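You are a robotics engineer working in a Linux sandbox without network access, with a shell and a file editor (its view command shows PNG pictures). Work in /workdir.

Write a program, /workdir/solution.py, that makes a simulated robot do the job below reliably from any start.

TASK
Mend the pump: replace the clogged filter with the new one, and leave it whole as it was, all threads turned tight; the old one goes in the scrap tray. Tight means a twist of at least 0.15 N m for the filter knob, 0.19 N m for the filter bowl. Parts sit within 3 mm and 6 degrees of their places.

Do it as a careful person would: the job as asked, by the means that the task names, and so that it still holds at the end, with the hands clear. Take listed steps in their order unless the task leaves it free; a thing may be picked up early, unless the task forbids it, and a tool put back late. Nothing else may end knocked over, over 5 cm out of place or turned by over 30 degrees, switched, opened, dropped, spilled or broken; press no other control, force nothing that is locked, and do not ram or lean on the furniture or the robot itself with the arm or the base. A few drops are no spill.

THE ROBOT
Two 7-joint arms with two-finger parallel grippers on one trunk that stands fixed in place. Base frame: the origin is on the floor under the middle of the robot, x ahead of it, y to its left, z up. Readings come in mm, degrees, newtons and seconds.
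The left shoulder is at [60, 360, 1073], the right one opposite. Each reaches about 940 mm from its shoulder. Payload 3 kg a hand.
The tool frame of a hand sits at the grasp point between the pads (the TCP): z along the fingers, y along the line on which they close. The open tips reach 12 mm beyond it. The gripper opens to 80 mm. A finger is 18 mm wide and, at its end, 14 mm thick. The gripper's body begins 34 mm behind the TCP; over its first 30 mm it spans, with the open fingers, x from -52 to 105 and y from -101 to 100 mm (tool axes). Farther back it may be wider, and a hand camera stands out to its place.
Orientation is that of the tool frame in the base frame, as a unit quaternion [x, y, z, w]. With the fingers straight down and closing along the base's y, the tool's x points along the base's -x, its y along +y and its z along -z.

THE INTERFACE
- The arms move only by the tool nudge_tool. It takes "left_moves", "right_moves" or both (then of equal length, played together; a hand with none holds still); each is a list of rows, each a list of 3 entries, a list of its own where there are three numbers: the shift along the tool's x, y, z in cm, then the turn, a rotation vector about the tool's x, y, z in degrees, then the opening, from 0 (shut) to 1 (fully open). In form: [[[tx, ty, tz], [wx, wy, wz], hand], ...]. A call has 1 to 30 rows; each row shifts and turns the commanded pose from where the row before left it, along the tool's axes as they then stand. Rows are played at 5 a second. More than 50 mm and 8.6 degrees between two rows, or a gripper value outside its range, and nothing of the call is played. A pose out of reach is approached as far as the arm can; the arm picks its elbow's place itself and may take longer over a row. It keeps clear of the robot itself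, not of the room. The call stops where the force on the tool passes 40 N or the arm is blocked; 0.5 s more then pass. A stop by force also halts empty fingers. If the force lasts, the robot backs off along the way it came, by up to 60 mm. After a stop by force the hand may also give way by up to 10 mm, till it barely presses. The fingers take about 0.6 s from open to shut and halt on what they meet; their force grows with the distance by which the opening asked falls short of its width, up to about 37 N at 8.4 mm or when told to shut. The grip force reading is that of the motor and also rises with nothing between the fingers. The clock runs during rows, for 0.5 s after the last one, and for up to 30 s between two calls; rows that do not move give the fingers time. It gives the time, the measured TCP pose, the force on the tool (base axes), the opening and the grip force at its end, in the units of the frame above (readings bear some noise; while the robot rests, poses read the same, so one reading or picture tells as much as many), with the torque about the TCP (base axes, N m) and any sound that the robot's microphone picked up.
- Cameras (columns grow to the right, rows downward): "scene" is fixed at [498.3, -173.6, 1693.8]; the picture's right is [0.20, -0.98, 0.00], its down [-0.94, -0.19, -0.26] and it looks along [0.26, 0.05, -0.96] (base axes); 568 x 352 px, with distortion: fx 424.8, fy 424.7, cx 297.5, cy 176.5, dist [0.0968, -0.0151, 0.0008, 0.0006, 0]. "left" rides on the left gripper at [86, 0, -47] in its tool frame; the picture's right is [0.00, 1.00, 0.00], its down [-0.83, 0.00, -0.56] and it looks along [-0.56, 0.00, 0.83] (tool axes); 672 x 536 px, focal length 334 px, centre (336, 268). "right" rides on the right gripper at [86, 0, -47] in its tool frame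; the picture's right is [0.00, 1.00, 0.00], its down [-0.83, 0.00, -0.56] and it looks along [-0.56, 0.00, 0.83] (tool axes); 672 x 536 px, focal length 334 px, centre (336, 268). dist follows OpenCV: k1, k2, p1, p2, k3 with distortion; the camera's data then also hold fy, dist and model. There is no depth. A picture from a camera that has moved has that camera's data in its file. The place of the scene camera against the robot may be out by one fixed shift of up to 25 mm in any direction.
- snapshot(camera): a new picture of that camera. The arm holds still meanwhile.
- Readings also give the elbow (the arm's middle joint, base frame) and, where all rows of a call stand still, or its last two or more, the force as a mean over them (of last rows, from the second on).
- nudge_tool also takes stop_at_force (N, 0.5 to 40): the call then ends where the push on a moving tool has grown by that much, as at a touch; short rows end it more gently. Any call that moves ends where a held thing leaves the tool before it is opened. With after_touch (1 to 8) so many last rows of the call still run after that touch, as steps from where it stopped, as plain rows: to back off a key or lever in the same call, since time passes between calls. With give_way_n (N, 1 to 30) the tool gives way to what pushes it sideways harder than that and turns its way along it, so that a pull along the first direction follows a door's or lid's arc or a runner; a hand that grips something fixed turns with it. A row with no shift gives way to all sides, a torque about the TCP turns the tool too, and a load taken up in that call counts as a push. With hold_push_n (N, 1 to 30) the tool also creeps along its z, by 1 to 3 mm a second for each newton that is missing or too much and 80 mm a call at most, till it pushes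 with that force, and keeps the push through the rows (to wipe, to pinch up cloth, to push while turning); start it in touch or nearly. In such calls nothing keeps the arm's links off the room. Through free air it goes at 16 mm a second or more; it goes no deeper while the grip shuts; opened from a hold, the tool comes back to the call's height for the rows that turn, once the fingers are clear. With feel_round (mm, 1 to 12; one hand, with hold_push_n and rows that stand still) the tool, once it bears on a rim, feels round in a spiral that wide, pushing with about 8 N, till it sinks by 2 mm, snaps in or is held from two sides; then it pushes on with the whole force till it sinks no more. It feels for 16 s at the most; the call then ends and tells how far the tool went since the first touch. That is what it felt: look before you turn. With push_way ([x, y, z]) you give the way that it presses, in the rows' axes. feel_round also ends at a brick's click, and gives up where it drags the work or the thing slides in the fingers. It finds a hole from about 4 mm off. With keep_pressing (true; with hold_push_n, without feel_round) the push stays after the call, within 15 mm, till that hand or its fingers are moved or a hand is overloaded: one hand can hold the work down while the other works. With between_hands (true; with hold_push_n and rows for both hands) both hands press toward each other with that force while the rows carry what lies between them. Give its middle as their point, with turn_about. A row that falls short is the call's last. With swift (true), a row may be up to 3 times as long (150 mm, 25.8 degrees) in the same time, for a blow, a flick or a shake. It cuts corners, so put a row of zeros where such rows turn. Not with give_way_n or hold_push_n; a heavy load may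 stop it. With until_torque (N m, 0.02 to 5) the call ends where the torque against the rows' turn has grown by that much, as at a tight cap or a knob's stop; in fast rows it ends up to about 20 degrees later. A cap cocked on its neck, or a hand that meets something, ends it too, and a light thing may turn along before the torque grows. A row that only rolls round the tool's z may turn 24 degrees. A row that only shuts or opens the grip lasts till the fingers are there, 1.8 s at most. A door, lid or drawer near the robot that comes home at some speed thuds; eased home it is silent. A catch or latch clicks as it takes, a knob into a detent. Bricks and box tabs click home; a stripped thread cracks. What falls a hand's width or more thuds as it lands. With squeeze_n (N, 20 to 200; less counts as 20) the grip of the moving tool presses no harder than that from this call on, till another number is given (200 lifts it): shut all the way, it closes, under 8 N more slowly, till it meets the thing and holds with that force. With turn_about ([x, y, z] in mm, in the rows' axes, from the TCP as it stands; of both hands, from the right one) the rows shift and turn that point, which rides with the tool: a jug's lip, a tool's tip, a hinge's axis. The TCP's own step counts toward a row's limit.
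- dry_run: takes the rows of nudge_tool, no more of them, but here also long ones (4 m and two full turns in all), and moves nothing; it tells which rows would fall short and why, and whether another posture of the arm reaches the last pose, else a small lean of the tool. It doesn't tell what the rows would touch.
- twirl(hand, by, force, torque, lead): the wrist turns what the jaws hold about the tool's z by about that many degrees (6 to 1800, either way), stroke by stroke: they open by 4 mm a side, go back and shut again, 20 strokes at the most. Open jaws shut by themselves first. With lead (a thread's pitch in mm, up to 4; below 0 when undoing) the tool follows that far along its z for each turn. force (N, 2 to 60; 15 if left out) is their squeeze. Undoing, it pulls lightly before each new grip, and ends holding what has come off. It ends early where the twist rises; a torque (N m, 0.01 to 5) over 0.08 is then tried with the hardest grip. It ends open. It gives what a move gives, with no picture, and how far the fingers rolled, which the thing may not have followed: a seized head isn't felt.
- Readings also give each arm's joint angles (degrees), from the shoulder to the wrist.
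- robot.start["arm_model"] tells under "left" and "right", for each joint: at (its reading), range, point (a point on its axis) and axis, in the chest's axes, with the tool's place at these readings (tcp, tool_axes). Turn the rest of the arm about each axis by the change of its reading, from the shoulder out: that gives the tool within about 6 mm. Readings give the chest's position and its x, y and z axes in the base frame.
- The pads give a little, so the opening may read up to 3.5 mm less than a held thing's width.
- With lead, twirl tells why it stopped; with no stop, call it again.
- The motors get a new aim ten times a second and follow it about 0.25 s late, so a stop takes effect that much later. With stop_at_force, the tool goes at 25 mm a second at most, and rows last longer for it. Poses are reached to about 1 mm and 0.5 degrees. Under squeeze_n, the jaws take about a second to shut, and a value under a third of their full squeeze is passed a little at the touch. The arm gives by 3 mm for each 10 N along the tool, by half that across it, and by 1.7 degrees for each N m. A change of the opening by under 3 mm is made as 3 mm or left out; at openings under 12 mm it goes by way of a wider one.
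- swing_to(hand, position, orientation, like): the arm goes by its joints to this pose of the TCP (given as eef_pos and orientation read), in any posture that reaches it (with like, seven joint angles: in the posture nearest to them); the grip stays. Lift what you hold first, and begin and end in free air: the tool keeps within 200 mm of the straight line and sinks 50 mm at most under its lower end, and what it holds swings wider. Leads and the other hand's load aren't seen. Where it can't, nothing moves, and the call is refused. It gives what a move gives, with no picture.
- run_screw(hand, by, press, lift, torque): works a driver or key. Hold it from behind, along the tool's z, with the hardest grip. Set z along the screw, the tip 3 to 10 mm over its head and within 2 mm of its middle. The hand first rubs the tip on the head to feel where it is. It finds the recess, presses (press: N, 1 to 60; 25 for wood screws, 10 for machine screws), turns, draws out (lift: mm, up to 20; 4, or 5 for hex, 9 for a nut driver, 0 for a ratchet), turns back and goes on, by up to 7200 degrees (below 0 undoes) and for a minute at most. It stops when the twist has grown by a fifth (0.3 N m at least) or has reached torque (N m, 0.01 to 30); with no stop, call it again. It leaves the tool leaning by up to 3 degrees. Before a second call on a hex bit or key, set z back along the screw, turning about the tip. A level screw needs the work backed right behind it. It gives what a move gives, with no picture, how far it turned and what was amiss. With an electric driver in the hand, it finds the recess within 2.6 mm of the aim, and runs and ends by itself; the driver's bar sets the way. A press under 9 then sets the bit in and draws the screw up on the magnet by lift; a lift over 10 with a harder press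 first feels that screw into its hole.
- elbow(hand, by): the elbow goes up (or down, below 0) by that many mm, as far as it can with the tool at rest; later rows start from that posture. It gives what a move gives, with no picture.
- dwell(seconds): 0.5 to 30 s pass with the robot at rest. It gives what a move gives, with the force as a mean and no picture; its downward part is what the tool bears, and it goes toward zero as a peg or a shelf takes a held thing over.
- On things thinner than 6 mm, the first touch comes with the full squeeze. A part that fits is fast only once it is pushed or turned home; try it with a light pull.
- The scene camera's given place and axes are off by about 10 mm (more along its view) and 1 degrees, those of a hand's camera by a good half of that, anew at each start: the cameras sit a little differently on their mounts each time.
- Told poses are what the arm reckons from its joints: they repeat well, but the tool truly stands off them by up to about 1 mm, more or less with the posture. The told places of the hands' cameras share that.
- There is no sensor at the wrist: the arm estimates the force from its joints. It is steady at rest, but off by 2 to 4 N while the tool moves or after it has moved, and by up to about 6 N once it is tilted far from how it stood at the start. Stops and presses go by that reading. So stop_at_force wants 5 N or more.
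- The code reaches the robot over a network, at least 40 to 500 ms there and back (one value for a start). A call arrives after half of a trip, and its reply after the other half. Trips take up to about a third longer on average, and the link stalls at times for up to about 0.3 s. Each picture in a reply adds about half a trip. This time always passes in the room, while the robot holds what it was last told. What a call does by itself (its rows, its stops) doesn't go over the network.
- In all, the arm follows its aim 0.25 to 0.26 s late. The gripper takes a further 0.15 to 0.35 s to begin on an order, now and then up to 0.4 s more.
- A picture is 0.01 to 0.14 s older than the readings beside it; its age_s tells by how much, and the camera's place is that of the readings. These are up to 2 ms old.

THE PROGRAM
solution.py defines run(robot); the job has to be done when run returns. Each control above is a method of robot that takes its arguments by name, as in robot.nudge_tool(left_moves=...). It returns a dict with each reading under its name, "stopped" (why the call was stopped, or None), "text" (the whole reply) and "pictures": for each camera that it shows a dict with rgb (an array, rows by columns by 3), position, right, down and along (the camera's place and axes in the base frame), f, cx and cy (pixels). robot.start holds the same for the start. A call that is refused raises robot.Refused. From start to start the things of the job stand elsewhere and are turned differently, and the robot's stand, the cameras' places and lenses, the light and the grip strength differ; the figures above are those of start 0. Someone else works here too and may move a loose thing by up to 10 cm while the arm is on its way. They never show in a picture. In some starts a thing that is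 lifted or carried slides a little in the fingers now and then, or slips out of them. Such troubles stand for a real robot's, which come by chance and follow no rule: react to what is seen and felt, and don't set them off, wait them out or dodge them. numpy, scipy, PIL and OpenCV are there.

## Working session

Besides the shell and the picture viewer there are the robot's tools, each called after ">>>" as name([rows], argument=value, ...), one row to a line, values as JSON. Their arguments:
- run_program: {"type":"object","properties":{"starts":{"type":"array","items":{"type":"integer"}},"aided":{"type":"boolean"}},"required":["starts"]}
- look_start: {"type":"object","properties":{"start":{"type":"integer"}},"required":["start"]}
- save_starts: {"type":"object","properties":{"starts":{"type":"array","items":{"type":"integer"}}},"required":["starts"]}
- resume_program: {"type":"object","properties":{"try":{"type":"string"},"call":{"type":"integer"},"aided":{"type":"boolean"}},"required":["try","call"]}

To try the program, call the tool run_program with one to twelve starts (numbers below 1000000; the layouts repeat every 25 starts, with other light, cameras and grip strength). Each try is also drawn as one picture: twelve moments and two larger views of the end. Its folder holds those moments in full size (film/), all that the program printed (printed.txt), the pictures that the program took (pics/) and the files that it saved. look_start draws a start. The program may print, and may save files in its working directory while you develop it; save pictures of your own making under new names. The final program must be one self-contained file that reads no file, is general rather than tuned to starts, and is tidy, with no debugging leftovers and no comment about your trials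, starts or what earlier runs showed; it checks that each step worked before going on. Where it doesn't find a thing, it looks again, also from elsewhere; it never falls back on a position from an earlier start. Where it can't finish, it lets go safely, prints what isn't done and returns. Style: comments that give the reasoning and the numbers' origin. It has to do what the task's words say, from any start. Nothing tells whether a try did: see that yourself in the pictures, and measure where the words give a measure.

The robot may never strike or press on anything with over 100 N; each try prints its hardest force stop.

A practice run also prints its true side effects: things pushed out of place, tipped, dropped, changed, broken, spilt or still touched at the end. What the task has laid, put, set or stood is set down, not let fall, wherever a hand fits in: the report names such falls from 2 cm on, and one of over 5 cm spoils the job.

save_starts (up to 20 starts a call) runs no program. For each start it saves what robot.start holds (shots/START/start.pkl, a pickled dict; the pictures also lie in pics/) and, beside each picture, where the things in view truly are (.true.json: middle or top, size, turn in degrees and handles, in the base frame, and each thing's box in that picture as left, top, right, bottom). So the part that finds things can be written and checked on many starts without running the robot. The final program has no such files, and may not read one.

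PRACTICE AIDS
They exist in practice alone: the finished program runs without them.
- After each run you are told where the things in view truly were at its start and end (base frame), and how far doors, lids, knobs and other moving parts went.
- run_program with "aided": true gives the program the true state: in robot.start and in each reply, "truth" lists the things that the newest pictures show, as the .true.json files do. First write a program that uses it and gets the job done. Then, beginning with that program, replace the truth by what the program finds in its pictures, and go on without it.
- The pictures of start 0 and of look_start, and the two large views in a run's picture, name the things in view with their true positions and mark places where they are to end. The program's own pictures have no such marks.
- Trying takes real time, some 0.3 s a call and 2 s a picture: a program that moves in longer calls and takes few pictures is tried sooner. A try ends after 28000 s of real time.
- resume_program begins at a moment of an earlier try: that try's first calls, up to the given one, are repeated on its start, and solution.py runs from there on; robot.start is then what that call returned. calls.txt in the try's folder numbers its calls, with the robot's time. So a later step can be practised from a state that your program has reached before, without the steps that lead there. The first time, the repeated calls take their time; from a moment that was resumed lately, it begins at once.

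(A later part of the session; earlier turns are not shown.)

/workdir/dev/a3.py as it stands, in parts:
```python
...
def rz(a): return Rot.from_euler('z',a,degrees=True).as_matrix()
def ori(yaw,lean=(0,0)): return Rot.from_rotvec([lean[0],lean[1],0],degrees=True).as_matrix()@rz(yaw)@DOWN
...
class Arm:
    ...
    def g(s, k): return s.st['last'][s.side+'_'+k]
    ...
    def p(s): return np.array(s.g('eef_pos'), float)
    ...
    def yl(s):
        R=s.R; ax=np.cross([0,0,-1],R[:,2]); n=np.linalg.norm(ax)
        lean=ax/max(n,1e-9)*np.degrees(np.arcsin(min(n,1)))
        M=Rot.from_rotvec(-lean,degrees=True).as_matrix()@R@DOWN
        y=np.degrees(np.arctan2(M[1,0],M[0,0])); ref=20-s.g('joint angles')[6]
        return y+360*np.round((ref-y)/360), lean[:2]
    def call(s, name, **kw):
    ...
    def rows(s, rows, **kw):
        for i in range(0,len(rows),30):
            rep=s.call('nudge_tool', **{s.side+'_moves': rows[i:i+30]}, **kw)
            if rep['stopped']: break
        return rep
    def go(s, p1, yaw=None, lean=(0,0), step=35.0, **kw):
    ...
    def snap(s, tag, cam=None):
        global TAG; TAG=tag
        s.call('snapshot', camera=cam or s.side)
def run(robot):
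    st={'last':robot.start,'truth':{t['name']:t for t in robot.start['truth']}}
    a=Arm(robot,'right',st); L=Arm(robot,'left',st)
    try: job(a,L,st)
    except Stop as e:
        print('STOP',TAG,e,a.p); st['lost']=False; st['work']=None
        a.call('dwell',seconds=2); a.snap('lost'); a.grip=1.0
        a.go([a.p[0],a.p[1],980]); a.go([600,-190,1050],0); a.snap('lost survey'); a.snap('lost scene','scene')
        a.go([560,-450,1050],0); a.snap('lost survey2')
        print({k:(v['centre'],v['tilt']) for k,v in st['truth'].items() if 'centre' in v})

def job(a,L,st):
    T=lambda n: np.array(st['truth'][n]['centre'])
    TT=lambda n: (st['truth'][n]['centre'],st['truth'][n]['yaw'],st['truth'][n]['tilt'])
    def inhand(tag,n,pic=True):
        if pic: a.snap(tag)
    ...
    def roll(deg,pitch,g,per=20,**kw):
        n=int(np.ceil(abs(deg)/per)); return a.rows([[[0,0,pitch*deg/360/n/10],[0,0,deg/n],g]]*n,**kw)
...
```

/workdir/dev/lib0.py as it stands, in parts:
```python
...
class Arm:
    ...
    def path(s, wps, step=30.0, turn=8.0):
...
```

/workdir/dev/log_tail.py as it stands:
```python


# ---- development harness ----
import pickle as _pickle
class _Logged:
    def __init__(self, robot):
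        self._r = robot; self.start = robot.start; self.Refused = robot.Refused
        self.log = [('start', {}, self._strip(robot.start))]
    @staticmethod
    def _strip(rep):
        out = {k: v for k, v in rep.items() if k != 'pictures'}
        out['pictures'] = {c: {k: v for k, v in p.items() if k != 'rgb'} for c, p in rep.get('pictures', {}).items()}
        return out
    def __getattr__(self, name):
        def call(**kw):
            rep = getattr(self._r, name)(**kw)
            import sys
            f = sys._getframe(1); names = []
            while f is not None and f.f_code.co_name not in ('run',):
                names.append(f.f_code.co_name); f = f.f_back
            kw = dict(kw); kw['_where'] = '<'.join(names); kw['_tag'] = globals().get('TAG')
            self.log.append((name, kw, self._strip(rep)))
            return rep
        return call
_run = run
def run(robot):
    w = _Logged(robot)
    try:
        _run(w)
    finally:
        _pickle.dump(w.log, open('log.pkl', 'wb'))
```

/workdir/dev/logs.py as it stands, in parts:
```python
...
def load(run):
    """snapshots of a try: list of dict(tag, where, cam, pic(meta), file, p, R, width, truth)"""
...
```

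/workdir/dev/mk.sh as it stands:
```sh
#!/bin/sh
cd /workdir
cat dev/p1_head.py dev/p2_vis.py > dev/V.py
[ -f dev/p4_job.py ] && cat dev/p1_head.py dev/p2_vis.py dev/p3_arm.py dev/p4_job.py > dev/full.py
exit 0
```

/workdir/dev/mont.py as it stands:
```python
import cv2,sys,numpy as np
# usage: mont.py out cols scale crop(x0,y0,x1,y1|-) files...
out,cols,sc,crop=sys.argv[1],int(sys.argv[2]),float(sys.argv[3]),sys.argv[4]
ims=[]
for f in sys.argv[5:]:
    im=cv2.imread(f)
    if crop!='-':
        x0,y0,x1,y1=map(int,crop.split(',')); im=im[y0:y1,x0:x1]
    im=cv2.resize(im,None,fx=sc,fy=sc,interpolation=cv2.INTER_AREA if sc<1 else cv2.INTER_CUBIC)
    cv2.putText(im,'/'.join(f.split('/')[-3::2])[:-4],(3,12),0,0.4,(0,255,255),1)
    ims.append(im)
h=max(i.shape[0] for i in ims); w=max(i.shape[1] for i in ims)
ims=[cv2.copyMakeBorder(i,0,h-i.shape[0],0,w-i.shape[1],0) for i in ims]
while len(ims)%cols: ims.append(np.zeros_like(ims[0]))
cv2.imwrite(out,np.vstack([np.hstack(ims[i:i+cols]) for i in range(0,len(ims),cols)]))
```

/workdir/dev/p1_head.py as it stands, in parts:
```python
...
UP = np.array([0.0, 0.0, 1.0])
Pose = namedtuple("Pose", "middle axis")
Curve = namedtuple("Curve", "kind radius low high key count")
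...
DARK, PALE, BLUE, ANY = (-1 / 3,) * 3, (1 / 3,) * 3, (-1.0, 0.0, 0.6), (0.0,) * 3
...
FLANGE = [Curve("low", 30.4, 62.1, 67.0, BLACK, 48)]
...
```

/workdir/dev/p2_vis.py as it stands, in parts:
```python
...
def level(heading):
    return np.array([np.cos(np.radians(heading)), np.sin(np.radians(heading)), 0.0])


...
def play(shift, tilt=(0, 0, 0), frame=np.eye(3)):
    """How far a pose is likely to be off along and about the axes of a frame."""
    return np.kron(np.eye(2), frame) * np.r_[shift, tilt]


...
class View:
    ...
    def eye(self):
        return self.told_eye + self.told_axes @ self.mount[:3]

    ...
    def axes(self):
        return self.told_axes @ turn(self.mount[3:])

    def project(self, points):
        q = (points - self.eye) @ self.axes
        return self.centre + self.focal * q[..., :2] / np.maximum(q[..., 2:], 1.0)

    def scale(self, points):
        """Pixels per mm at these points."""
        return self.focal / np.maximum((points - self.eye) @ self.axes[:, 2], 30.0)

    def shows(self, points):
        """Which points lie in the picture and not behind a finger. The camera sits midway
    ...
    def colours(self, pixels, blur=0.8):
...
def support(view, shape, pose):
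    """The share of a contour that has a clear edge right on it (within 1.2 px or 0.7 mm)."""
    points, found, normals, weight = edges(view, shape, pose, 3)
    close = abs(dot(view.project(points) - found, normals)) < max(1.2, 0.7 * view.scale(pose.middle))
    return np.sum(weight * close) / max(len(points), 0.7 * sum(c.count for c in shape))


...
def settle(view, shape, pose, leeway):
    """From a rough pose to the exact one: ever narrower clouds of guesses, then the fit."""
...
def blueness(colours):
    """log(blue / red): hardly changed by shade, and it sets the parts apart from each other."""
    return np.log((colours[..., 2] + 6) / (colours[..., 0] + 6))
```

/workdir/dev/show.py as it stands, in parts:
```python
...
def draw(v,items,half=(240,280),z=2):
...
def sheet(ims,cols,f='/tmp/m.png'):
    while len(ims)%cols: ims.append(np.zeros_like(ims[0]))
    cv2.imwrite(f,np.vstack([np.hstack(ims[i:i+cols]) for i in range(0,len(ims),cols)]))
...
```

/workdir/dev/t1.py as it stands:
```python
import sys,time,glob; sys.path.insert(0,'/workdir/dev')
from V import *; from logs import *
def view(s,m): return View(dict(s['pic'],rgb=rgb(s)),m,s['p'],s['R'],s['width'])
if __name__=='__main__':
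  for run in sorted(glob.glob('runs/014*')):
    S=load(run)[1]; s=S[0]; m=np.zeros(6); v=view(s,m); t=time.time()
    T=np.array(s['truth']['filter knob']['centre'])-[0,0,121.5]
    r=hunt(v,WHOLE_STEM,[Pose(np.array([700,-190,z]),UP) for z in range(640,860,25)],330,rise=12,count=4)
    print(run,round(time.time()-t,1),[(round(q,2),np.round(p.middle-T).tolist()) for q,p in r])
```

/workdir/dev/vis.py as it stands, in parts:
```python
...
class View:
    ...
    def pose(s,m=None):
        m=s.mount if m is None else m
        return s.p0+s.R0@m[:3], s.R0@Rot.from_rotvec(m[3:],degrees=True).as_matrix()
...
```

```bash
cd /workdir; sed -n '151,156p' runs/013_start9/calls.txt; python - <<'E'
src=open('dev/a3.py').read()
head=src[:src.index('def run(')]
job='''
def run(robot):
    st={'last':robot.start,'truth':{t['name']:t for t in robot.start.get('truth') or []}}
    a=Arm(robot,'right',st); a.grip=0.0; st['work']='filter knob'
    a.call('dwell',seconds=0.5); a.snap('x')
    K=lambda: st['truth']['filter knob']
    c=a.p[:2]+[742,-185]-np.array(K()['centre'][:2]); print('c',c,a.p,K()['centre'])
    for off in [(0,0),(1,0),(2,0),(-2,0),(0,2),(0,-2),(2.5,2.5),(-3.5,0)]:
        xy=c+off
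        a.go([*xy,885],0); a.go([*xy,880],0); a.go([*xy,865],0,step=3,stop_at_force=7); p=a.p; k0=K()['centre']
        t=st['last']['clock']
        r=a.rows([[[0,0,0],[0,0,0],0.0]]*3,hold_push_n=8,feel_round=4)
        print('OFF',off,'touch',p,k0,'then',np.round(a.p-p,1),K()['centre'],K()['tilt'],a.g('wrist_force'),round(r['clock']-t,1),st['truth']['vacuum therapy pump']['centre'])
        a.go([*a.p[:2],885],0,step=4,stop_at_force=8)
'''
open('dev/e10.py','w').write(head+job)
E
cat dev/e10.py dev/log_tail.py > solution.py
```

```text
151 264.2 s nudge_tool
152 265.2 s nudge_tool
153 265.4 s snapshot
154 266.8 s nudge_tool
155 268.7 s nudge_tool
156 270.1 s nudge_tool
```

>>> resume_program(try="013_start9", call=152, aided=true)

```text
start 9: the program ran to its end; ended at 374 s after 42 calls; force stops 0; side effects: vf knob is still touched; picture: runs/015_start9/film.png
truly, at the start (base frame, mm): vacuum therapy pump middle [735.0, -146.0, 802.0], turned -80.0 degrees; filter middle [747.0, -383.0, 764.0], turned -107.0 degrees; filter knob middle [741.0, -182.0, 861.0], turned -80.0 degrees; filter bowl middle [741.0, -182.0, 844.0], turned -80.0 degrees; clogged filter middle [741.0, -182.0, 834.0], turned -80.0 degrees; scrap top [828.0, 104.0, 744.0], turned -69.0 degrees; scrap tray middle [828.0, 104.0, 754.0], turned -69.0 degrees
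truly, at the end (base frame, mm): vacuum therapy pump middle [742.0, -158.0, 802.0], turned -84.0 degrees; filter middle [746.0, -194.0, 834.0], turned -109.0 degrees; filter knob middle [742.0, -184.0, 877.0], turned -36.0 degrees; filter bowl middle [570.0, -420.0, 777.0], turned 160.0 degrees; clogged filter middle [816.0, 96.0, 764.0], turned -51.0 degrees; scrap top [828.0, 104.0, 744.0], turned -69.0 degrees; spares tray middle [808.0, -370.0, 746.0], turned -107.0 degrees; leaflet middle [1058.0, -232.0, 873.0], turned -88.0 degrees; scrap tray middle [828.0, 104.0, 754.0], turned -69.0 degrees
measured one
OFF (2, 0) touch [ 748.  -190.8  876.9] [749.0, -190.0, 870.0] then [ 1.1 -2.9 -2.4] [750.0, -193.0, 867.0] 0 [1.9, 0.1, -7.0] 5.9 [743.0, -158.0, 802.0]
MOVED x vacuum therapy pump [742.0, -159.0, 802.0] -78.0 -> [737.0, -155.0, 806.0] -81.0 3
MOVED x filter [749.0, -194.0, 834.0] -104.0 -> [742.0, -188.0, 839.0] -106.0 3
MOVED x vacuum therapy pump [737.0, -153.0, 806.0] -81.0 -> [738.0, -155.0, 803.0] -80.0 1
MOVED x filter [742.0, -187.0, 840.0] -106.0 -> [743.0, -189.0, 836.0] -106.0 1
MOVED x vacuum therapy pump [738.0, -155.0, 803.0] -80.0 -> [742.0, -159.0, 802.0] -84.0 0
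MOVED x filter [743.0, -189.0, 836.0] -106.0 -> [746.0, -194.0, 834.0] -109.0 0
   x nudge_tool 322.6 [ 745.3 -195.   874.8] the right tool went since the first touch: [2.0, -3.2, -0.3]
OFF (-2, 0) touch [ 742.5 -189.5  877.5] [744.0, -189.0, 870.0] then [ 2.8 -5.5 -2.7] [746.0, -195.0, 867.0] 0 [7.6, -3.8, 7.8] 17.6 [742.0, -159.0, 802.0]
   x nudge_tool 335.7 [ 742.8 -183.   876.2] the right tool went since the first touch: [-0.8, -0.1, 0.0] | stopped in row 3 (right hand): it sank and bears again, or is held from two sides; the commanded pose is now the measured one
OFF (0, 2) touch [ 743.7 -182.8  876. ] [745.0, -183.0, 868.0] then [-0.9 -0.2  0.2] [744.0, -183.0, 868.0] 2 [1.9, 0.2, 1.7] 6.6 [742.0, -158.0, 802.0]
   x nudge_tool 349.9 [ 742.8 -182.9  875.9] the right tool went since the first touch: [-0.3, 4.7, -3.5] | stopped in row 3 (right hand): it sank and bears again, or is held from two sides; the commanded pose is now the measured one
OFF (0, -2) touch [ 743.  -187.7  879.4] [744.0, -187.0, 871.0] then [-0.2  4.8 -3.5] [744.0, -183.0, 868.0] 3 [-0.6, -0.8, 0.2] 9.4 [742.0, -158.0, 802.0]
   x nudge_tool 360.1 [ 745.6 -183.1  875.8] the right tool went since the first touch: [-0.2, 0.0, 0.0] | stopped in row 3 (right hand): it sank and bears again, or is held from two sides; the commanded pose is now the measured one
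OFF (2.5, 2.5) touch [ 745.7 -183.   875.9] [747.0, -183.0, 868.0] then [-0.1 -0.1 -0.1] [747.0, -183.0, 868.0] 2 [1.9, -0.5, -0.4] 5.3 [742.0, -158.0, 802.0]
   x nudge_tool 372.2 [ 740.7 -184.   875. ] the right tool went since the first touch: [1.2, 0.7, 0.1] | stopped in row 3 (right hand): it sank and bears again, or is held from two sides; the commanded pose is now the measured one
OFF (-3.5, 0) touch [ 739.3 -185.1  878.9] [740.0, -185.0, 871.0] then [ 1.4  1.1 -3.9] [742.0, -184.0, 867.0] 2 [1.9, 0.8, -0.2] 7.2 [742.0, -158.0, 802.0]
```

```bash
cd /workdir; cat runs/015_start9/printed.txt | cut -c1-260 | head -16; python - <<'E'
import pickle
log=pickle.load(open('/workdir/runs/015_start9/log.pkl','rb'))
for n,kw,r in log[:22]:
    if 'clock' in r: print(n,r['clock'],r['right_eef_pos'],r['right_wrist_force'],(r['stopped'] or '')[:70],[t['centre'] for t in r.get('truth') or [] if t['name'] in('filter','filter knob')])
E
```

```text
c [ 742.8 -185.3] [ 743.8 -185.3  893.1] [743.0, -185.0, 887.0]
   x nudge_tool 275.2 [ 742.5 -185.5  872.8] the right tool went since the first touch: [-0.1, 0.0, 0.0] | stopped in row 3 (right hand): it sank and bears again, or is held from two sides; the commanded pose is now the measured one
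OFF (0, 0) touch [ 742.6 -185.5  872.9] [742.0, -185.0, 867.0] then [-0.1  0.  -0.1] [742.0, -185.0, 867.0] 0 [2.0, 0.7, 1.1] 4.6 [736.0, -150.0, 802.0]
   x nudge_tool 288.8 [ 740.8 -186.3  872.8] the right tool went since the first touch: [-3.6, -1.6, -4.3] | stopped in row 3 (right hand): it sank and bears again, or is held from two sides; the commanded pose is now the measured one
OFF (1, 0) touch [ 744.4 -185.   877.1] [744.0, -185.0, 871.0] then [-3.6 -1.3 -4.3] [742.0, -186.0, 867.0] 0 [1.8, -0.5, 1.6] 8.5 [736.0, -151.0, 802.0]
MOVED x vacuum therapy pump [736.0, -151.0, 802.0] -80.0 -> [739.0, -153.0, 805.0] -79.0 2
MOVED x filter [741.0, -186.0, 834.0] -106.0 -> [746.0, -186.0, 839.0] -104.0 2
MOVED x vacuum therapy pump [739.0, -153.0, 805.0] -79.0 -> [740.0, -154.0, 808.0] -79.0 4
MOVED x filter [746.0, -186.0, 839.0] -104.0 -> [747.0, -186.0, 842.0] -104.0 4
MOVED x vacuum therapy pump [740.0, -154.0, 808.0] -79.0 -> [742.0, -157.0, 804.0] -78.0 1
MOVED x filter [747.0, -186.0, 842.0] -104.0 -> [749.0, -191.0, 837.0] -103.0 1
MOVED x filter [749.0, -191.0, 837.0] -103.0 -> [750.0, -193.0, 834.0] -103.0 0
   x nudge_tool 299.9 [ 749.1 -193.7  874.5] the right tool went since the first touch: [-0.1, -0.1, 0.0] | stopped in row 3 (right hand): it sank and bears again, or is held from two sides; the commanded pose is now the measured one
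OFF (2, 0) touch [ 748.  -190.8  876.9] [749.0, -190.0, 870.0] then [ 1.1 -2.9 -2.4] [750.0, -193.0, 867.0] 0 [1.9, 0.1, -7.0] 5.9 [743.0, -158.0, 802.0]
MOVED x vacuum therapy pump [742.0, -159.0, 802.0] -78.0 -> [737.0, -155.0, 806.0] -81.0 3
MOVED x filter [749.0, -194.0, 834.0] -104.0 -> [742.0, -188.0, 839.0] -106.0 3
start 265.2 [743.8, -185.2, 892.8] [2.1, 2.2, 0.4]  [[742.0, -185.0, 834.0], [743.0, -185.0, 887.0]]
dwell 266.4 [743.8, -185.3, 893.1] [2.1, 2.0, 0.3]  [[742.0, -185.0, 834.0], [743.0, -185.0, 887.0]]
nudge_tool 267.9 [742.9, -185.0, 885.4] [1.4, 0.7, 1.4]  [[742.0, -185.0, 834.0], [742.0, -185.0, 880.0]]
nudge_tool 268.9 [742.9, -185.3, 879.9] [2.9, 0.9, 0.4]  [[742.0, -185.0, 834.0], [742.0, -185.0, 874.0]]
nudge_tool 270.6 [742.6, -185.5, 872.9] [2.8, -0.1, 2.4] stopped in row 5 (right hand): the force on the tool changed by as muc [[742.0, -185.0, 834.0], [742.0, -185.0, 867.0]]
nudge_tool 275.2 [742.5, -185.5, 872.8] [2.0, 0.7, 1.1] stopped in row 3 (right hand): it sank and bears again, or is held fro [[742.0, -185.0, 834.0], [742.0, -185.0, 867.0]]
nudge_tool 276.6 [741.6, -186.1, 873.0] [2.0, -1.1, -1.5] stopped in row 3 (right hand): the force on the tool changed by as muc [[741.0, -185.0, 834.0], [741.0, -186.0, 867.0]]
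nudge_tool 277.7 [744.3, -185.1, 885.3] [0.9, 0.2, 0.4]  [[741.0, -185.0, 834.0], [744.0, -185.0, 880.0]]
nudge_tool 278.7 [744.0, -185.0, 880.3] [1.0, -0.1, 1.5]  [[741.0, -185.0, 834.0], [744.0, -185.0, 875.0]]
nudge_tool 280.3 [744.4, -185.0, 877.1] [2.9, -0.5, 0.2] stopped in row 4 (right hand): the force on the tool changed by as muc [[741.0, -185.0, 834.0], [744.0, -185.0, 871.0]]
nudge_tool 288.8 [740.8, -186.3, 872.8] [1.8, -0.5, 1.6] stopped in row 3 (right hand): it sank and bears again, or is held fro [[741.0, -186.0, 834.0], [742.0, -186.0, 867.0]]
nudge_tool 290.2 [740.8, -186.3, 872.8] [0.2, -0.2, 0.5] stopped in row 3 (right hand): the force on the tool changed by as muc [[741.0, -186.0, 834.0], [742.0, -186.0, 867.0]]
nudge_tool 291.2 [744.7, -185.6, 878.0] [0.4, 0.4, -16.3]  [[746.0, -186.0, 839.0], [746.0, -185.0, 872.0]]
nudge_tool 292.2 [745.3, -184.2, 881.7] [1.9, 0.9, -17.7]  [[747.0, -186.0, 842.0], [746.0, -184.0, 875.0]]
nudge_tool 294.0 [748.0, -190.8, 876.9] [0.2, -2.9, -8.4] stopped in row 5 (right hand): the force on the tool changed by as muc [[749.0, -191.0, 837.0], [749.0, -190.0, 870.0]]
nudge_tool 299.9 [749.1, -193.7, 874.5] [1.9, 0.1, -7.0] stopped in row 3 (right hand): it sank and bears again, or is held fro [[750.0, -193.0, 834.0], [750.0, -193.0, 867.0]]
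nudge_tool 301.4 [748.2, -194.4, 874.7] [-1.7, -1.3, -4.6] stopped in row 3 (right hand): the force on the tool changed by as muc [[749.0, -194.0, 834.0], [749.0, -194.0, 867.0]]
nudge_tool 302.4 [741.2, -187.3, 880.4] [3.2, -3.2, -13.4]  [[742.0, -188.0, 839.0], [742.0, -187.0, 873.0]]
nudge_tool 303.3 [740.9, -186.0, 880.7] [4.6, -5.3, -11.1]  [[742.0, -187.0, 840.0], [742.0, -186.0, 873.0]]
nudge_tool 305.0 [742.5, -189.5, 877.5] [-0.3, -4.6, -5.0] stopped in row 4 (right hand): the force on the tool changed by as muc [[743.0, -189.0, 836.0], [744.0, -189.0, 870.0]]
nudge_tool 322.6 [745.3, -195.0, 874.8] [7.6, -3.8, 7.8]  [[746.0, -194.0, 834.0], [746.0, -195.0, 867.0]]
```

```bash
cd /workdir; python - <<'E'
src=open('dev/a3.py').read()
head=src[:src.index('def run(')]
job='''
def run(robot):
    st={'last':robot.start,'truth':{}}
    a=Arm(robot,'right',st); L=Arm(robot,'left',st)
    L.go([430,380,1100],0); a.go([600,-300,950],0)
    def dry(p,yaw,lam):
        R=a.R; l=lam*(rz(yaw)@[0,1,0])[:2]; rows=[]; n=4; y0,l0=a.yl()
        for i in range(1,n+1):
            R1=ori(y0+(yaw-y0)*i/n,l0+(l-l0)*i/n)
            rows.append([(R.T@(np.array(p)-a.p)/n/10).tolist(),Rot.from_matrix(R.T@R1).as_rotvec(degrees=True).tolist(),1.0]); R=R1
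        r=robot.dry_run(right_moves=rows); print(p,yaw,lam,{k:v for k,v in r.items() if k!='text'},r['text'][:330])
    dry([700,-300,800],0,0); dry([900,-300,770],0,0); dry([570,-420,770],180,60); dry([570,-420,770],90,60); dry([570,-420,770],270,0); dry([570,-420,770],-90,0); dry([800,70,775],205,30)
    print([ (j['range']) for j in robot.start['arm_model']['right']['joints']] if 'joints' in robot.start['arm_model']['right'] else str(robot.start['arm_model']['right'])[:600])
    a.go([570,-420,900],180); a.go([570,-420,800],180,(0,-60)); print(a.p,a.yl(),a.g('joint angles'),a.g('wrist_force'),a.g('elbow')); a.snap('x','scene'); a.snap('x')
'''
open('dev/e11.py','w').write(head+job)
E
cat dev/e11.py > solution.py
```

```text
(no output)
```

>>> run_program(starts=[0], aided=true)

```text
start 0: the program ran to its end; ended at 17 s after 13 calls; force stops 0; side effects: none; picture: runs/016_start0/film.png
truly, at the start (base frame, mm): vacuum therapy pump middle [723.0, -132.0, 802.0], turned -118.0 degrees; filter middle [770.0, -367.0, 764.0], turned -110.0 degrees; filter knob middle [706.0, -163.0, 861.0], turned -118.0 degrees; filter bowl middle [706.0, -163.0, 844.0], turned -118.0 degrees; clogged filter middle [706.0, -163.0, 834.0], turned -118.0 degrees; scrap top [759.0, 73.0, 744.0], turned -87.0 degrees; scrap tray middle [759.0, 73.0, 754.0], turned -87.0 degrees
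truly, at the end (base frame, mm): vacuum therapy pump middle [723.0, -132.0, 802.0], turned -118.0 degrees; filter middle [770.0, -367.0, 764.0], turned -110.0 degrees; filter knob middle [706.0, -163.0, 861.0], turned -118.0 degrees; filter bowl middle [706.0, -163.0, 844.0], turned -118.0 degrees; clogged filter middle [706.0, -163.0, 834.0], turned -118.0 degrees; scrap top [759.0, 73.0, 744.0], turned -87.0 degrees; spares tray middle [832.0, -358.0, 746.0], turned -110.0 degrees; ribbed pale wheel middle [800.0, -630.0, 750.0], turned 9.0 degrees
tray', 'centre': [832.0, -358.0, 746.0], 'size': [150.0, 200.0, 12.0], 'yaw': -110.0, 'tilt': 0, 'foot_top_z': [740.0, 752.0]}, {'name': 'ribbed pale wheel', 'centre': [800.0, -630.0, 750.0], 'size': [44.0, 42.0, 20.0], 'yaw': 9.0, 'tilt': 0, 'foot_top_z': [740.0, 760.0]}], 'pictures': {}} every row is in reach
[800, 70, 775] 205 30 {'stopped': None, 'every row is in reach': '', 'truth': [{'name': 'vacuum therapy pump', 'centre': [723.0, -132.0, 802.0], 'size': [180.0, 110.0, 124.0], 'yaw': -118.0, 'tilt': 0, 'foot_top_z': [740.0, 864.0]}, {'name': 'filter', 'centre': [770.0, -367.0, 764.0], 'size': [34.0, 32.0, 40.0], 'yaw': -110.0, 'tilt': 0, 'foot_top_z': [744.0, 784.0]}, {'name': 'filter knob', 'centre': [706.0, -163.0, 861.0], 'size': [28.0, 27.0, 15.0], 'yaw': -118.0, 'tilt': 0, 'foot_top_z': [854.0, 869.0]}, {'name': 'filter bowl', 'centre': [706.0, -163.0, 844.0], 'size': [55.0, 55.0, 75.0], 'yaw': -118.0, 'tilt': 0, 'foot_top_z': [806.0, 881.0]}, {'name': 'clogged filter', 'centre': [706.0, -163.0, 834.0], 'size': [34.0, 32.0, 40.0], 'yaw': -118.0, 'tilt': 0, 'foot_top_z': [814.0, 854.0]}, {'name': 'scrap', 'top': [759.0, 73.0, 744.0], 'size': [124.0, 144.0], 'yaw': -87.0}, {'name': 'spares tray', 'centre': [832.0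, -358.0, 746.0], 'size': [150.0, 200.0, 12.0], 'yaw': -110.0, 'tilt': 0, 'foot_top_z': [740.0, 752.0]}, {'name': 'ribbed pale wheel', 'centre': [800.0, -630.0, 750.0], 'size': [44.0, 42.0, 20.0], 'yaw': 9.0, 'tilt': 0, 'foot_top_z': [740.0, 760.0]}], 'pictures': {}} every row is in reach
{'at': [1.89, -30.1, 4.45, 155.3, 2.74, 54.79, 4.21], 'range': [[-164.0, 164.0], [-99.0, 99.0], [-164.0, 164.0], [6.0, 174.0], [-164.0, 164.0], [-33.0, 179.0], [-209.0, 119.0]], 'point': [[60.0, -360.0, 0.0], [60.0, -360.0, 0.0], [-98.4, -365.2, 273.4], [-27.5, -356.5, 314.6], [332.5, -326.3, 160.4], [332.5, -326.3, 160.4], [420.2, -319.9, 53.3]], 'axis': [[0.0, 0.0, 1.0], [-0.0331, 0.9995, 0.0], [-0.5012, -0.0166, 0.8652], [-0.1001, 0.9942, -0.0389], [0.8145, 0.0594, -0.5771], [-0.0727, 0.9974, 0.0001], [-0.0006, 0.0001, -1.0]], 'slides': [False, False, False, False, False, False, False], 'tc
   None nudge_tool 16.4 [ 570.2 -420.4  809.8] right hand out of reach, approached as far as the arm can: row 8 (row 8: joint 5 at its end (1 is at the shoulder); short by 9.0 mm and 6.0 degrees)
[ 570.2 -420.4  809.8] (np.float64(180.0), array([ -0.35719416, -54.7697717 ])) [-103.3, 90.9, 64.7, 141.5, -164.0, 42.5, -108.7] [-0.5, -1.1, 0.0] [60.1, -684.1, 1033.0]
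```

```bash
cd /workdir; sed -E "s/'truth': \[.*\], 'pictures'/.../" runs/016_start0/printed.txt | cut -c1-600 | head -8; python dev/mont.py /tmp/m.png 2 1.4 - runs/016_start0/pics/*[1-9]_scene.png $(ls runs/016_start0/film/* | tail -1)
```

```text
[700, -300, 800] 0 0 {'stopped': None, 'every row is in reach': '', ...: {}} every row is in reach
[900, -300, 770] 0 0 {'stopped': None, 'right hand would fall short': 'row 4 (row 4: the arm is stretched; short by 44.0 mm and 0.0 degrees; no clear posture reaches the last pose from here)', ...: {}} right hand would fall short: row 4 (row 4: the arm is stretched; short by 44.0 mm and 0.0 degrees; no clear posture reaches the last pose from here)
[570, -420, 770] 180 60 {'stopped': None, 'right hand would fall short': 'row 4 (row 4: joint 2, 5 at its end (1 is at the shoulder); short by 27.0 mm and 23.0 degrees; no clear posture reaches the last pose from here; it does with the tool turned by [7.0, 0.0, 13.0] degrees about the base axes)', ...: {}} right hand would fall short: row 4 (row 4: joint 2, 5 at its end (1 is at the shoulder); short by 27.0 mm and 23.0 degrees; no clear posture reaches the last pose from here; it does with the tool turned by [7.0, 0.0, 13.0] degrees about the base axes)
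[570, -420, 770] 90 60 {'stopped': None, 'every row is in reach': '', ...: {}} every row is in reach
[570, -420, 770] 270 0 {'stopped': None, 'right hand would fall short': 'row 4 (row 4: joint 7 at its end (1 is at the shoulder); short by 15.0 mm and 18.0 degrees; another posture of the arm reaches the last pose)', ...: {}} right hand would fall short: row 4 (row 4: joint 7 at its end (1 is at the shoulder); short by 15.0 mm and 18.0 degrees; another posture of the arm reaches the last pose)
[570, -420, 770] -90 0 {'stopped': None, 'every row is in reach': '', ...: {}} every row is in reach
[800, 70, 775] 205 30 {'stopped': None, 'every row is in reach': '', ...: {}} every row is in reach
{'at': [1.89, -30.1, 4.45, 155.3, 2.74, 54.79, 4.21], 'range': [[-164.0, 164.0], [-99.0, 99.0], [-164.0, 164.0], [6.0, 174.0], [-164.0, 164.0], [-33.0, 179.0], [-209.0, 119.0]], 'point': [[60.0, -360.0, 0.0], [60.0, -360.0, 0.0], [-98.4, -365.2, 273.4], [-27.5, -356.5, 314.6], [332.5, -326.3, 160.4], [332.5, -326.3, 160.4], [420.2, -319.9, 53.3]], 'axis': [[0.0, 0.0, 1.0], [-0.0331, 0.9995, 0.0], [-0.5012, -0.0166, 0.8652], [-0.1001, 0.9942, -0.0389], [0.8145, 0.0594, -0.5771], [-0.0727, 0.9974, 0.0001], [-0.0006, 0.0001, -1.0]], 'slides': [False, False, False, False, False, False, False], 'tc
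```

View /tmp/m.png

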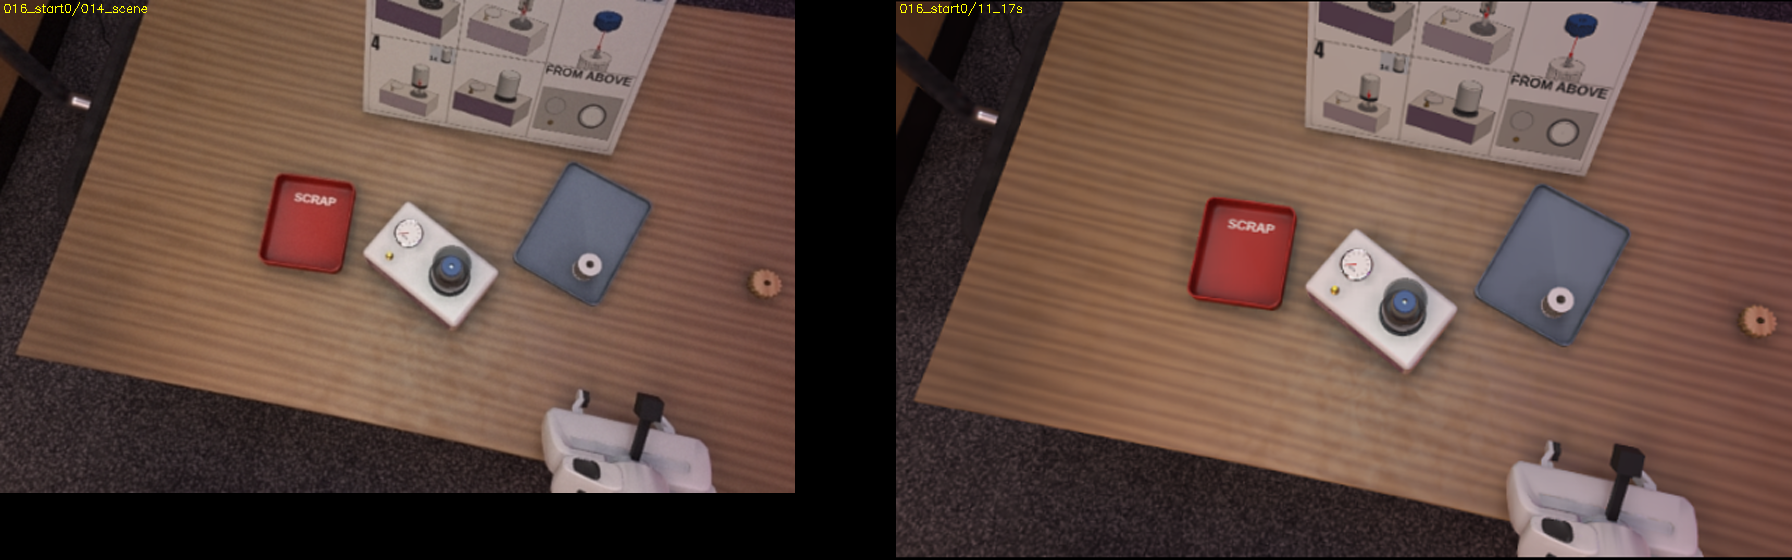

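```bash
cd /workdir; cat >> dev/p2_vis.py <<'E'

def tinted(view, part, pose):
    """Whether the colour of the part's body is right; the two filters differ in nothing else."""
    body = pose.middle + np.random.default_rng(0).uniform(-0.45, 0.45, (60, 3)) * part.radius
    return part.blueness[0] < np.median(blueness(view.colours(view.project(body)))) < part.blueness[1]


def pump_heading(view, foot):
    """The way from the stem to the pump's middle: where the top's rectangle is palest."""
    x, y = np.meshgrid(np.linspace(40, PUMP_LONG - 5, 12), np.linspace(5 - PUMP_SHORT, PUMP_SHORT - 5, 12))

    def paleness(heading):
        top = foot + PUMP_TOP * UP + x[..., None] * level(heading) + y[..., None] * level(heading + 90)
        return np.mean(view.colours(view.project(top)).min(-1) * view.shows(top))

    return max(range(0, 360, 2), key=paleness)


def scrap_rim(view, table):
    """The corners of the red tray, or None unless all of it is in view."""
    smooth = cv2.GaussianBlur(view.rgb, (0, 0), 1.2)
    red = (smooth[..., 0] > 2.1 * smooth[..., 1:].max(-1) + 5).astype(np.uint8)
    red = cv2.morphologyEx(red, cv2.MORPH_OPEN, np.ones((3, 3), np.uint8))
    blobs = cv2.findContours(red, cv2.RETR_EXTERNAL, cv2.CHAIN_APPROX_NONE)[0]
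    for blob in sorted(blobs, key=cv2.contourArea, reverse=True)[:2]:
        rim = view.onto(blob[:, 0], table + SCRAP_RIM - 4)  # the outline is partly rim, partly wall
        box = cv2.minAreaRect(rim[:, :2].astype(np.float32))
        if np.allclose(sorted(box[1]), SCRAP_SIZE, atol=20):
            return np.c_[cv2.boxPoints(box), np.full(4, table)]
    return None


def bare_table(views, points):
    """Which points of the table's plane show, in some view, nothing but the table's top: its
    prevailing hue, no deep dark (that is the floor) and no sharp edge (that is some thing)."""
    bare = np.zeros(len(points), bool)
    for view in views:
        pixels, shown = view.project(points), view.shows(points)
        if shown.any():
            colour = np.log(view.colours(pixels, 2.0) + 6)
            sharp = abs(np.log(view.colours(pixels, 1.0) + 6) - np.log(view.colours(pixels, 3.0) + 6)).max(-1)
            off = colour - np.median(colour[shown], axis=0)
            bare |= shown & (np.ptp(off, axis=1) < 0.5) & (off[:, 0] > -0.8) & (sharp < 0.1)
    return bare

E
python - <<'E'
s=open('/workdir/dev/p2_vis.py').read()
s=s.replace('''    def scale(self, points):''','''    def onto(self, pixels, height):
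        """Where the rays through these pixels meet a level plane."""
        rays = np.c_[(pixels - self.centre) / self.focal, np.ones(len(pixels))] @ self.axes.T
        return self.eye + rays * (height - self.eye[2]) / np.minimum(rays[:, 2:], -0.01)

    def scale(self, points):''')
open('/workdir/dev/p2_vis.py','w').write(s)
s=open('/workdir/dev/p1_head.py').read()
s+='''PUMP_TOP, PUMP_LONG, PUMP_SHORT = 60.0, 126.0, 55.0  # the stem stands 55 from three sides, 126 from the fourth
SCRAP_SIZE, SCRAP_RIM = (130.0, 150.0), 28.0

'''
open('/workdir/dev/p1_head.py','w').write(s)
E
dev/mk.sh; cat > dev/t5.py <<'E'
import sys,pickle; sys.path.insert(0,'/workdir/dev')
from show import *
np.set_printoptions(suppress=True,precision=1,linewidth=200)
M=pickle.load(open('dev/mounts3.pkl','rb')); out=[]
for run in M:
    S=[s for s in load(run)[1] if s['cam']=='right']; T={}
    for s in S[:6]: T.update(s['truth'])
    vs=[view(s,M[run]) for s in S if s['tag'] in('survey','survey2')]
    foot=np.r_[T['filter knob']['centre'][:2],740]; ring=[view(s,M[run]) for s in S if s['tag']=='ring bowl']
    r=scrap_rim(vs[0],740)
    print(run[5:],[(pump_heading(v,foot)-T['vacuum therapy pump']['yaw'])%360-180 for v in [vs[0]]+ring],None if r is None else (r.mean(0)-T['scrap']['top'],np.linalg.norm(r-np.roll(r,1,0),axis=1)[:2]))
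    X,Y=np.meshgrid(np.arange(1000,380,-5),np.arange(250,-900,-5),indexing='ij'); P=np.stack([X,Y,0*X+740],-1).reshape(-1,3).astype(float)
    b=bare_table(vs,P).reshape(X.shape); im=np.where(vs[0].shows(P)[:,None],vs[0].colours(vs[0].project(P)),vs[-1].colours(vs[-1].project(P))).reshape(*X.shape,3)[:,:,::-1].astype(np.uint8).copy()
    im[b,1]=200; out.append(cv2.resize(im,None,fx=2,fy=2,interpolation=cv2.INTER_NEAREST))
sheet(out,4)
E
python dev/t5.py
```

```text
014_start10 [1.0, 1.0, 1.0, -1.0, -1.0] (array([-1.9, -2.5, -4. ]), array([140.3, 156. ]))
014_start11 [2.0, 2.0, -34.0, 0.0, 2.0] (array([-7.2, -3.4, -4. ]), array([167.8, 132. ]))
014_start12 [1.0, -1.0, -37.0, -1.0, -1.0] (array([-4.9, -5.6, -4. ]), array([148.7, 159.7]))
014_start13 [3.0, 1.0, 1.0, 5.0, -1.0] (array([-4.5, -3.6, -4. ]), array([141. , 164.3]))
014_start14 [1.0, 1.0, -29.0, -1.0, 1.0] (array([-5.6, -3.7, -4. ]), array([144.2, 161.4]))
014_start2 [1.0, 1.0, -21.0, -1.0, 1.0] (array([-5.2, -2.7, -4. ]), array([141. , 161.8]))
014_start4 [2.0, 2.0, -22.0, 0.0, 2.0] (array([-5.7, -4.8, -4. ]), array([148.9, 155.4]))
014_start5 [1.0, -1.0, 1.0, -1.0, 1.0] (array([-4. , -4.7, -4. ]), array([148. , 158.7]))
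014_start6 [1.0, -19.0, 1.0, -1.0, 1.0] (array([-5.8, -2.7, -4. ]), array([166. , 133.7]))
014_start8 [2.0, 2.0, -12.0, 0.0, 0.0] (array([-4.7, -1.2, -4. ]), array([164.7, 137.2]))
011_start3 [2.0, -20.0, 0.0, 0.0] (array([-2.7, -5.1, -4. ]), array([149.8, 153.5]))
011_start15 [1.0, -7.0, -1.0, 1.0] (array([-6.3, -2. , -4. ]), array([137.2, 162.4]))
013_start1 [2.0, 0.0, 0.0, -2.0] (array([-3.5, -2.1, -4. ]), array([167.7, 138.4]))
013_start9 [0.0, 0.0, 0.0, -36.0] (array([-6.6, -4.4, -4. ]), array([169.9, 134.9]))
```

View /tmp/m.png

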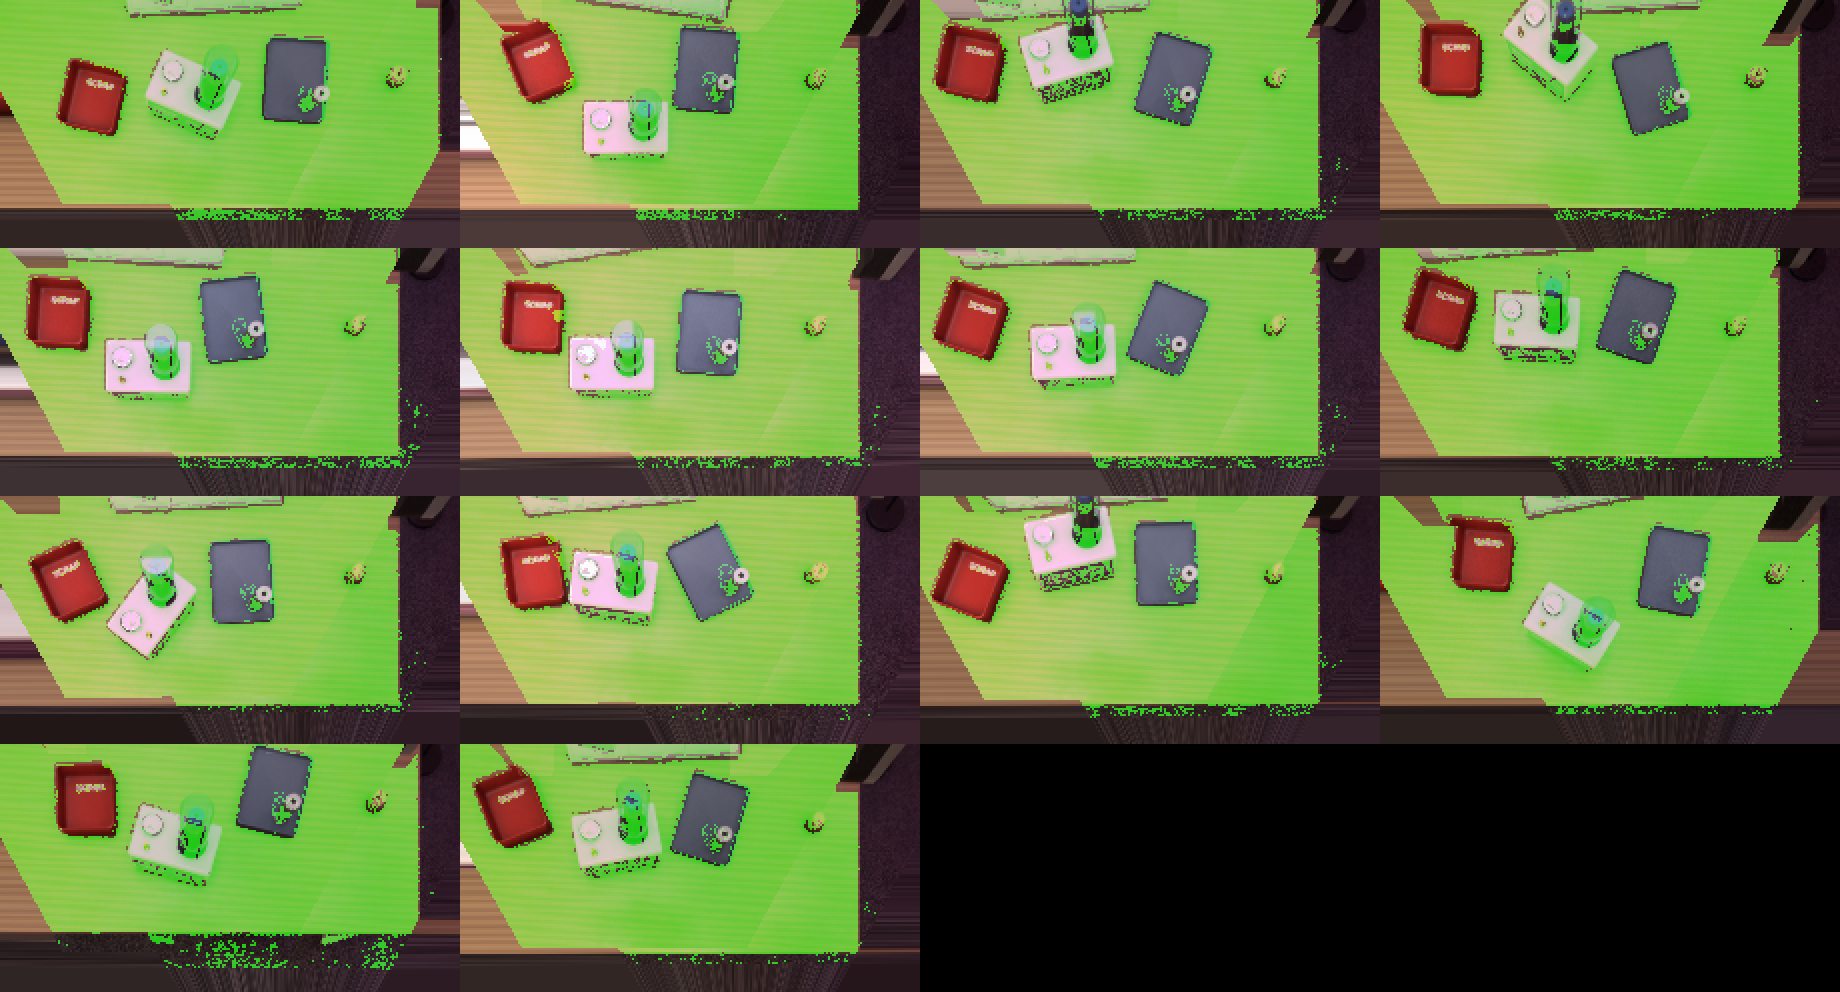

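```bash
cd /workdir; sed -i 's/np.ptp(off, axis=1) < 0.5/np.ptp(off, axis=1) < 0.35/; s/SCRAP_SIZE, atol=20/SCRAP_SIZE, atol=30/' dev/p2_vis.py; dev/mk.sh; cat > dev/t6.py <<'E'
import sys,pickle; sys.path.insert(0,'/workdir/dev')
from show import *
np.set_printoptions(suppress=True,precision=1,linewidth=200)
M=pickle.load(open('dev/mounts3.pkl','rb')); out=[]
SH=[Curve("side", 26.7, -25.4, 30.0, ANY, 24), Curve("high", 26.6, -25.4, 34.0, ANY, 32),Curve("lip",26.6,-36,34,ANY,16)]
for run in M:
    S=[s for s in load(run)[1] if s['cam']=='right']; o=[]
    for s in S:
        if s['tag'] in('ring bowl','far bowl','ring knob','new on','lost above filter bowl','end') and 'filter knob' in s['truth']:
            n=[k for k in('clogged filter','filter') if k in s['truth'] and abs(s['truth'][k]['centre'][2]-834)<1]
            if not n: continue
            v=view(s,M[run]); f=settle(v,FLANGE,Pose(np.r_[s['truth'][n[0]]['centre'][:2],740.],UP),play((2,2,.3)))
            p=settle(v,SH[:2],Pose(f.middle+UP*106,UP),play((.3,.3,3)))
            o.append(f"{s['tag'][-4:]} {support(v,SH[:2],p):.2f} {p.middle[2]-740:.1f}")
            if len(out)<8 and s['tag']=='ring bowl' and len(o)==2: out.append(draw(v,[(SH,p)],(250,250)))
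    print(run[5:],' | '.join(o))
sheet(out,4)
E
python dev/t6.py
```

```text
014_start10 bowl 0.72 103.8 | bowl 0.83 104.0 | bowl 0.75 104.2 | bowl 0.90 104.2 | bowl 0.85 104.0
014_start11 bowl 0.85 102.9 | bowl 0.89 102.8 | bowl 0.84 103.2 | bowl 0.86 102.9 | bowl 0.91 102.9
014_start12 bowl 0.75 104.1 | bowl 0.90 104.2 | bowl 0.79 103.7 | bowl 0.92 103.7 | bowl 0.55 110.9
014_start13 bowl 0.77 103.6 | bowl 0.76 104.1 | bowl 0.79 104.2 | bowl 0.88 104.1 | bowl 0.79 103.8
014_start14 bowl 0.82 102.7 | bowl 0.82 103.0 | bowl 0.78 103.5 | bowl 0.80 103.3 | bowl 0.92 103.6
014_start2 bowl 0.72 103.1 | bowl 0.79 103.3 | bowl 0.74 103.8 | bowl 0.84 103.7 | bowl 0.84 103.8
014_start4 bowl 0.83 103.1 | bowl 0.84 102.7 | bowl 0.75 102.7 | bowl 0.85 103.5 | bowl 0.64 108.6
014_start5 bowl 0.89 103.6 | bowl 0.88 103.5 | bowl 0.78 103.7 | bowl 0.86 103.6 | bowl 0.89 103.9
014_start6 bowl 0.73 102.8 | bowl 0.79 103.1 | bowl 0.78 103.2 | bowl 0.79 103.5 | bowl 0.86 103.4
014_start8 bowl 0.83 103.3 | bowl 0.91 103.3 | bowl 0.75 103.2 | bowl 0.88 104.0 | bowl 0.78 103.5
011_start3 bowl 0.75 103.5 | bowl 0.85 103.7 | bowl 0.83 103.4 | knob 0.09 104.0 | knob 0.22 100.3 | knob 0.09 104.0 | w on 0.10 98.5 | end 0.71 109.3
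011_start15 bowl 0.72 103.8 | bowl 0.83 103.2 | bowl 0.89 103.2 | knob 0.12 103.1 | knob 0.17 105.6 | knob 0.19 103.5 | w on 0.11 105.9 | end 0.83 109.4
013_start1 bowl 0.79 103.2 | bowl 0.89 103.6 | bowl 0.76 104.5 | knob 0.20 95.9 | knob 0.22 98.8 | knob 0.13 105.8 | w on 0.11 104.3 | end 0.83 102.8
013_start9 bowl 0.85 103.5 | bowl 0.91 103.5 | bowl 0.74 103.8 | knob 0.10 103.3 | knob 0.24 103.1 | knob 0.13 105.7 | end 0.90 103.5
```

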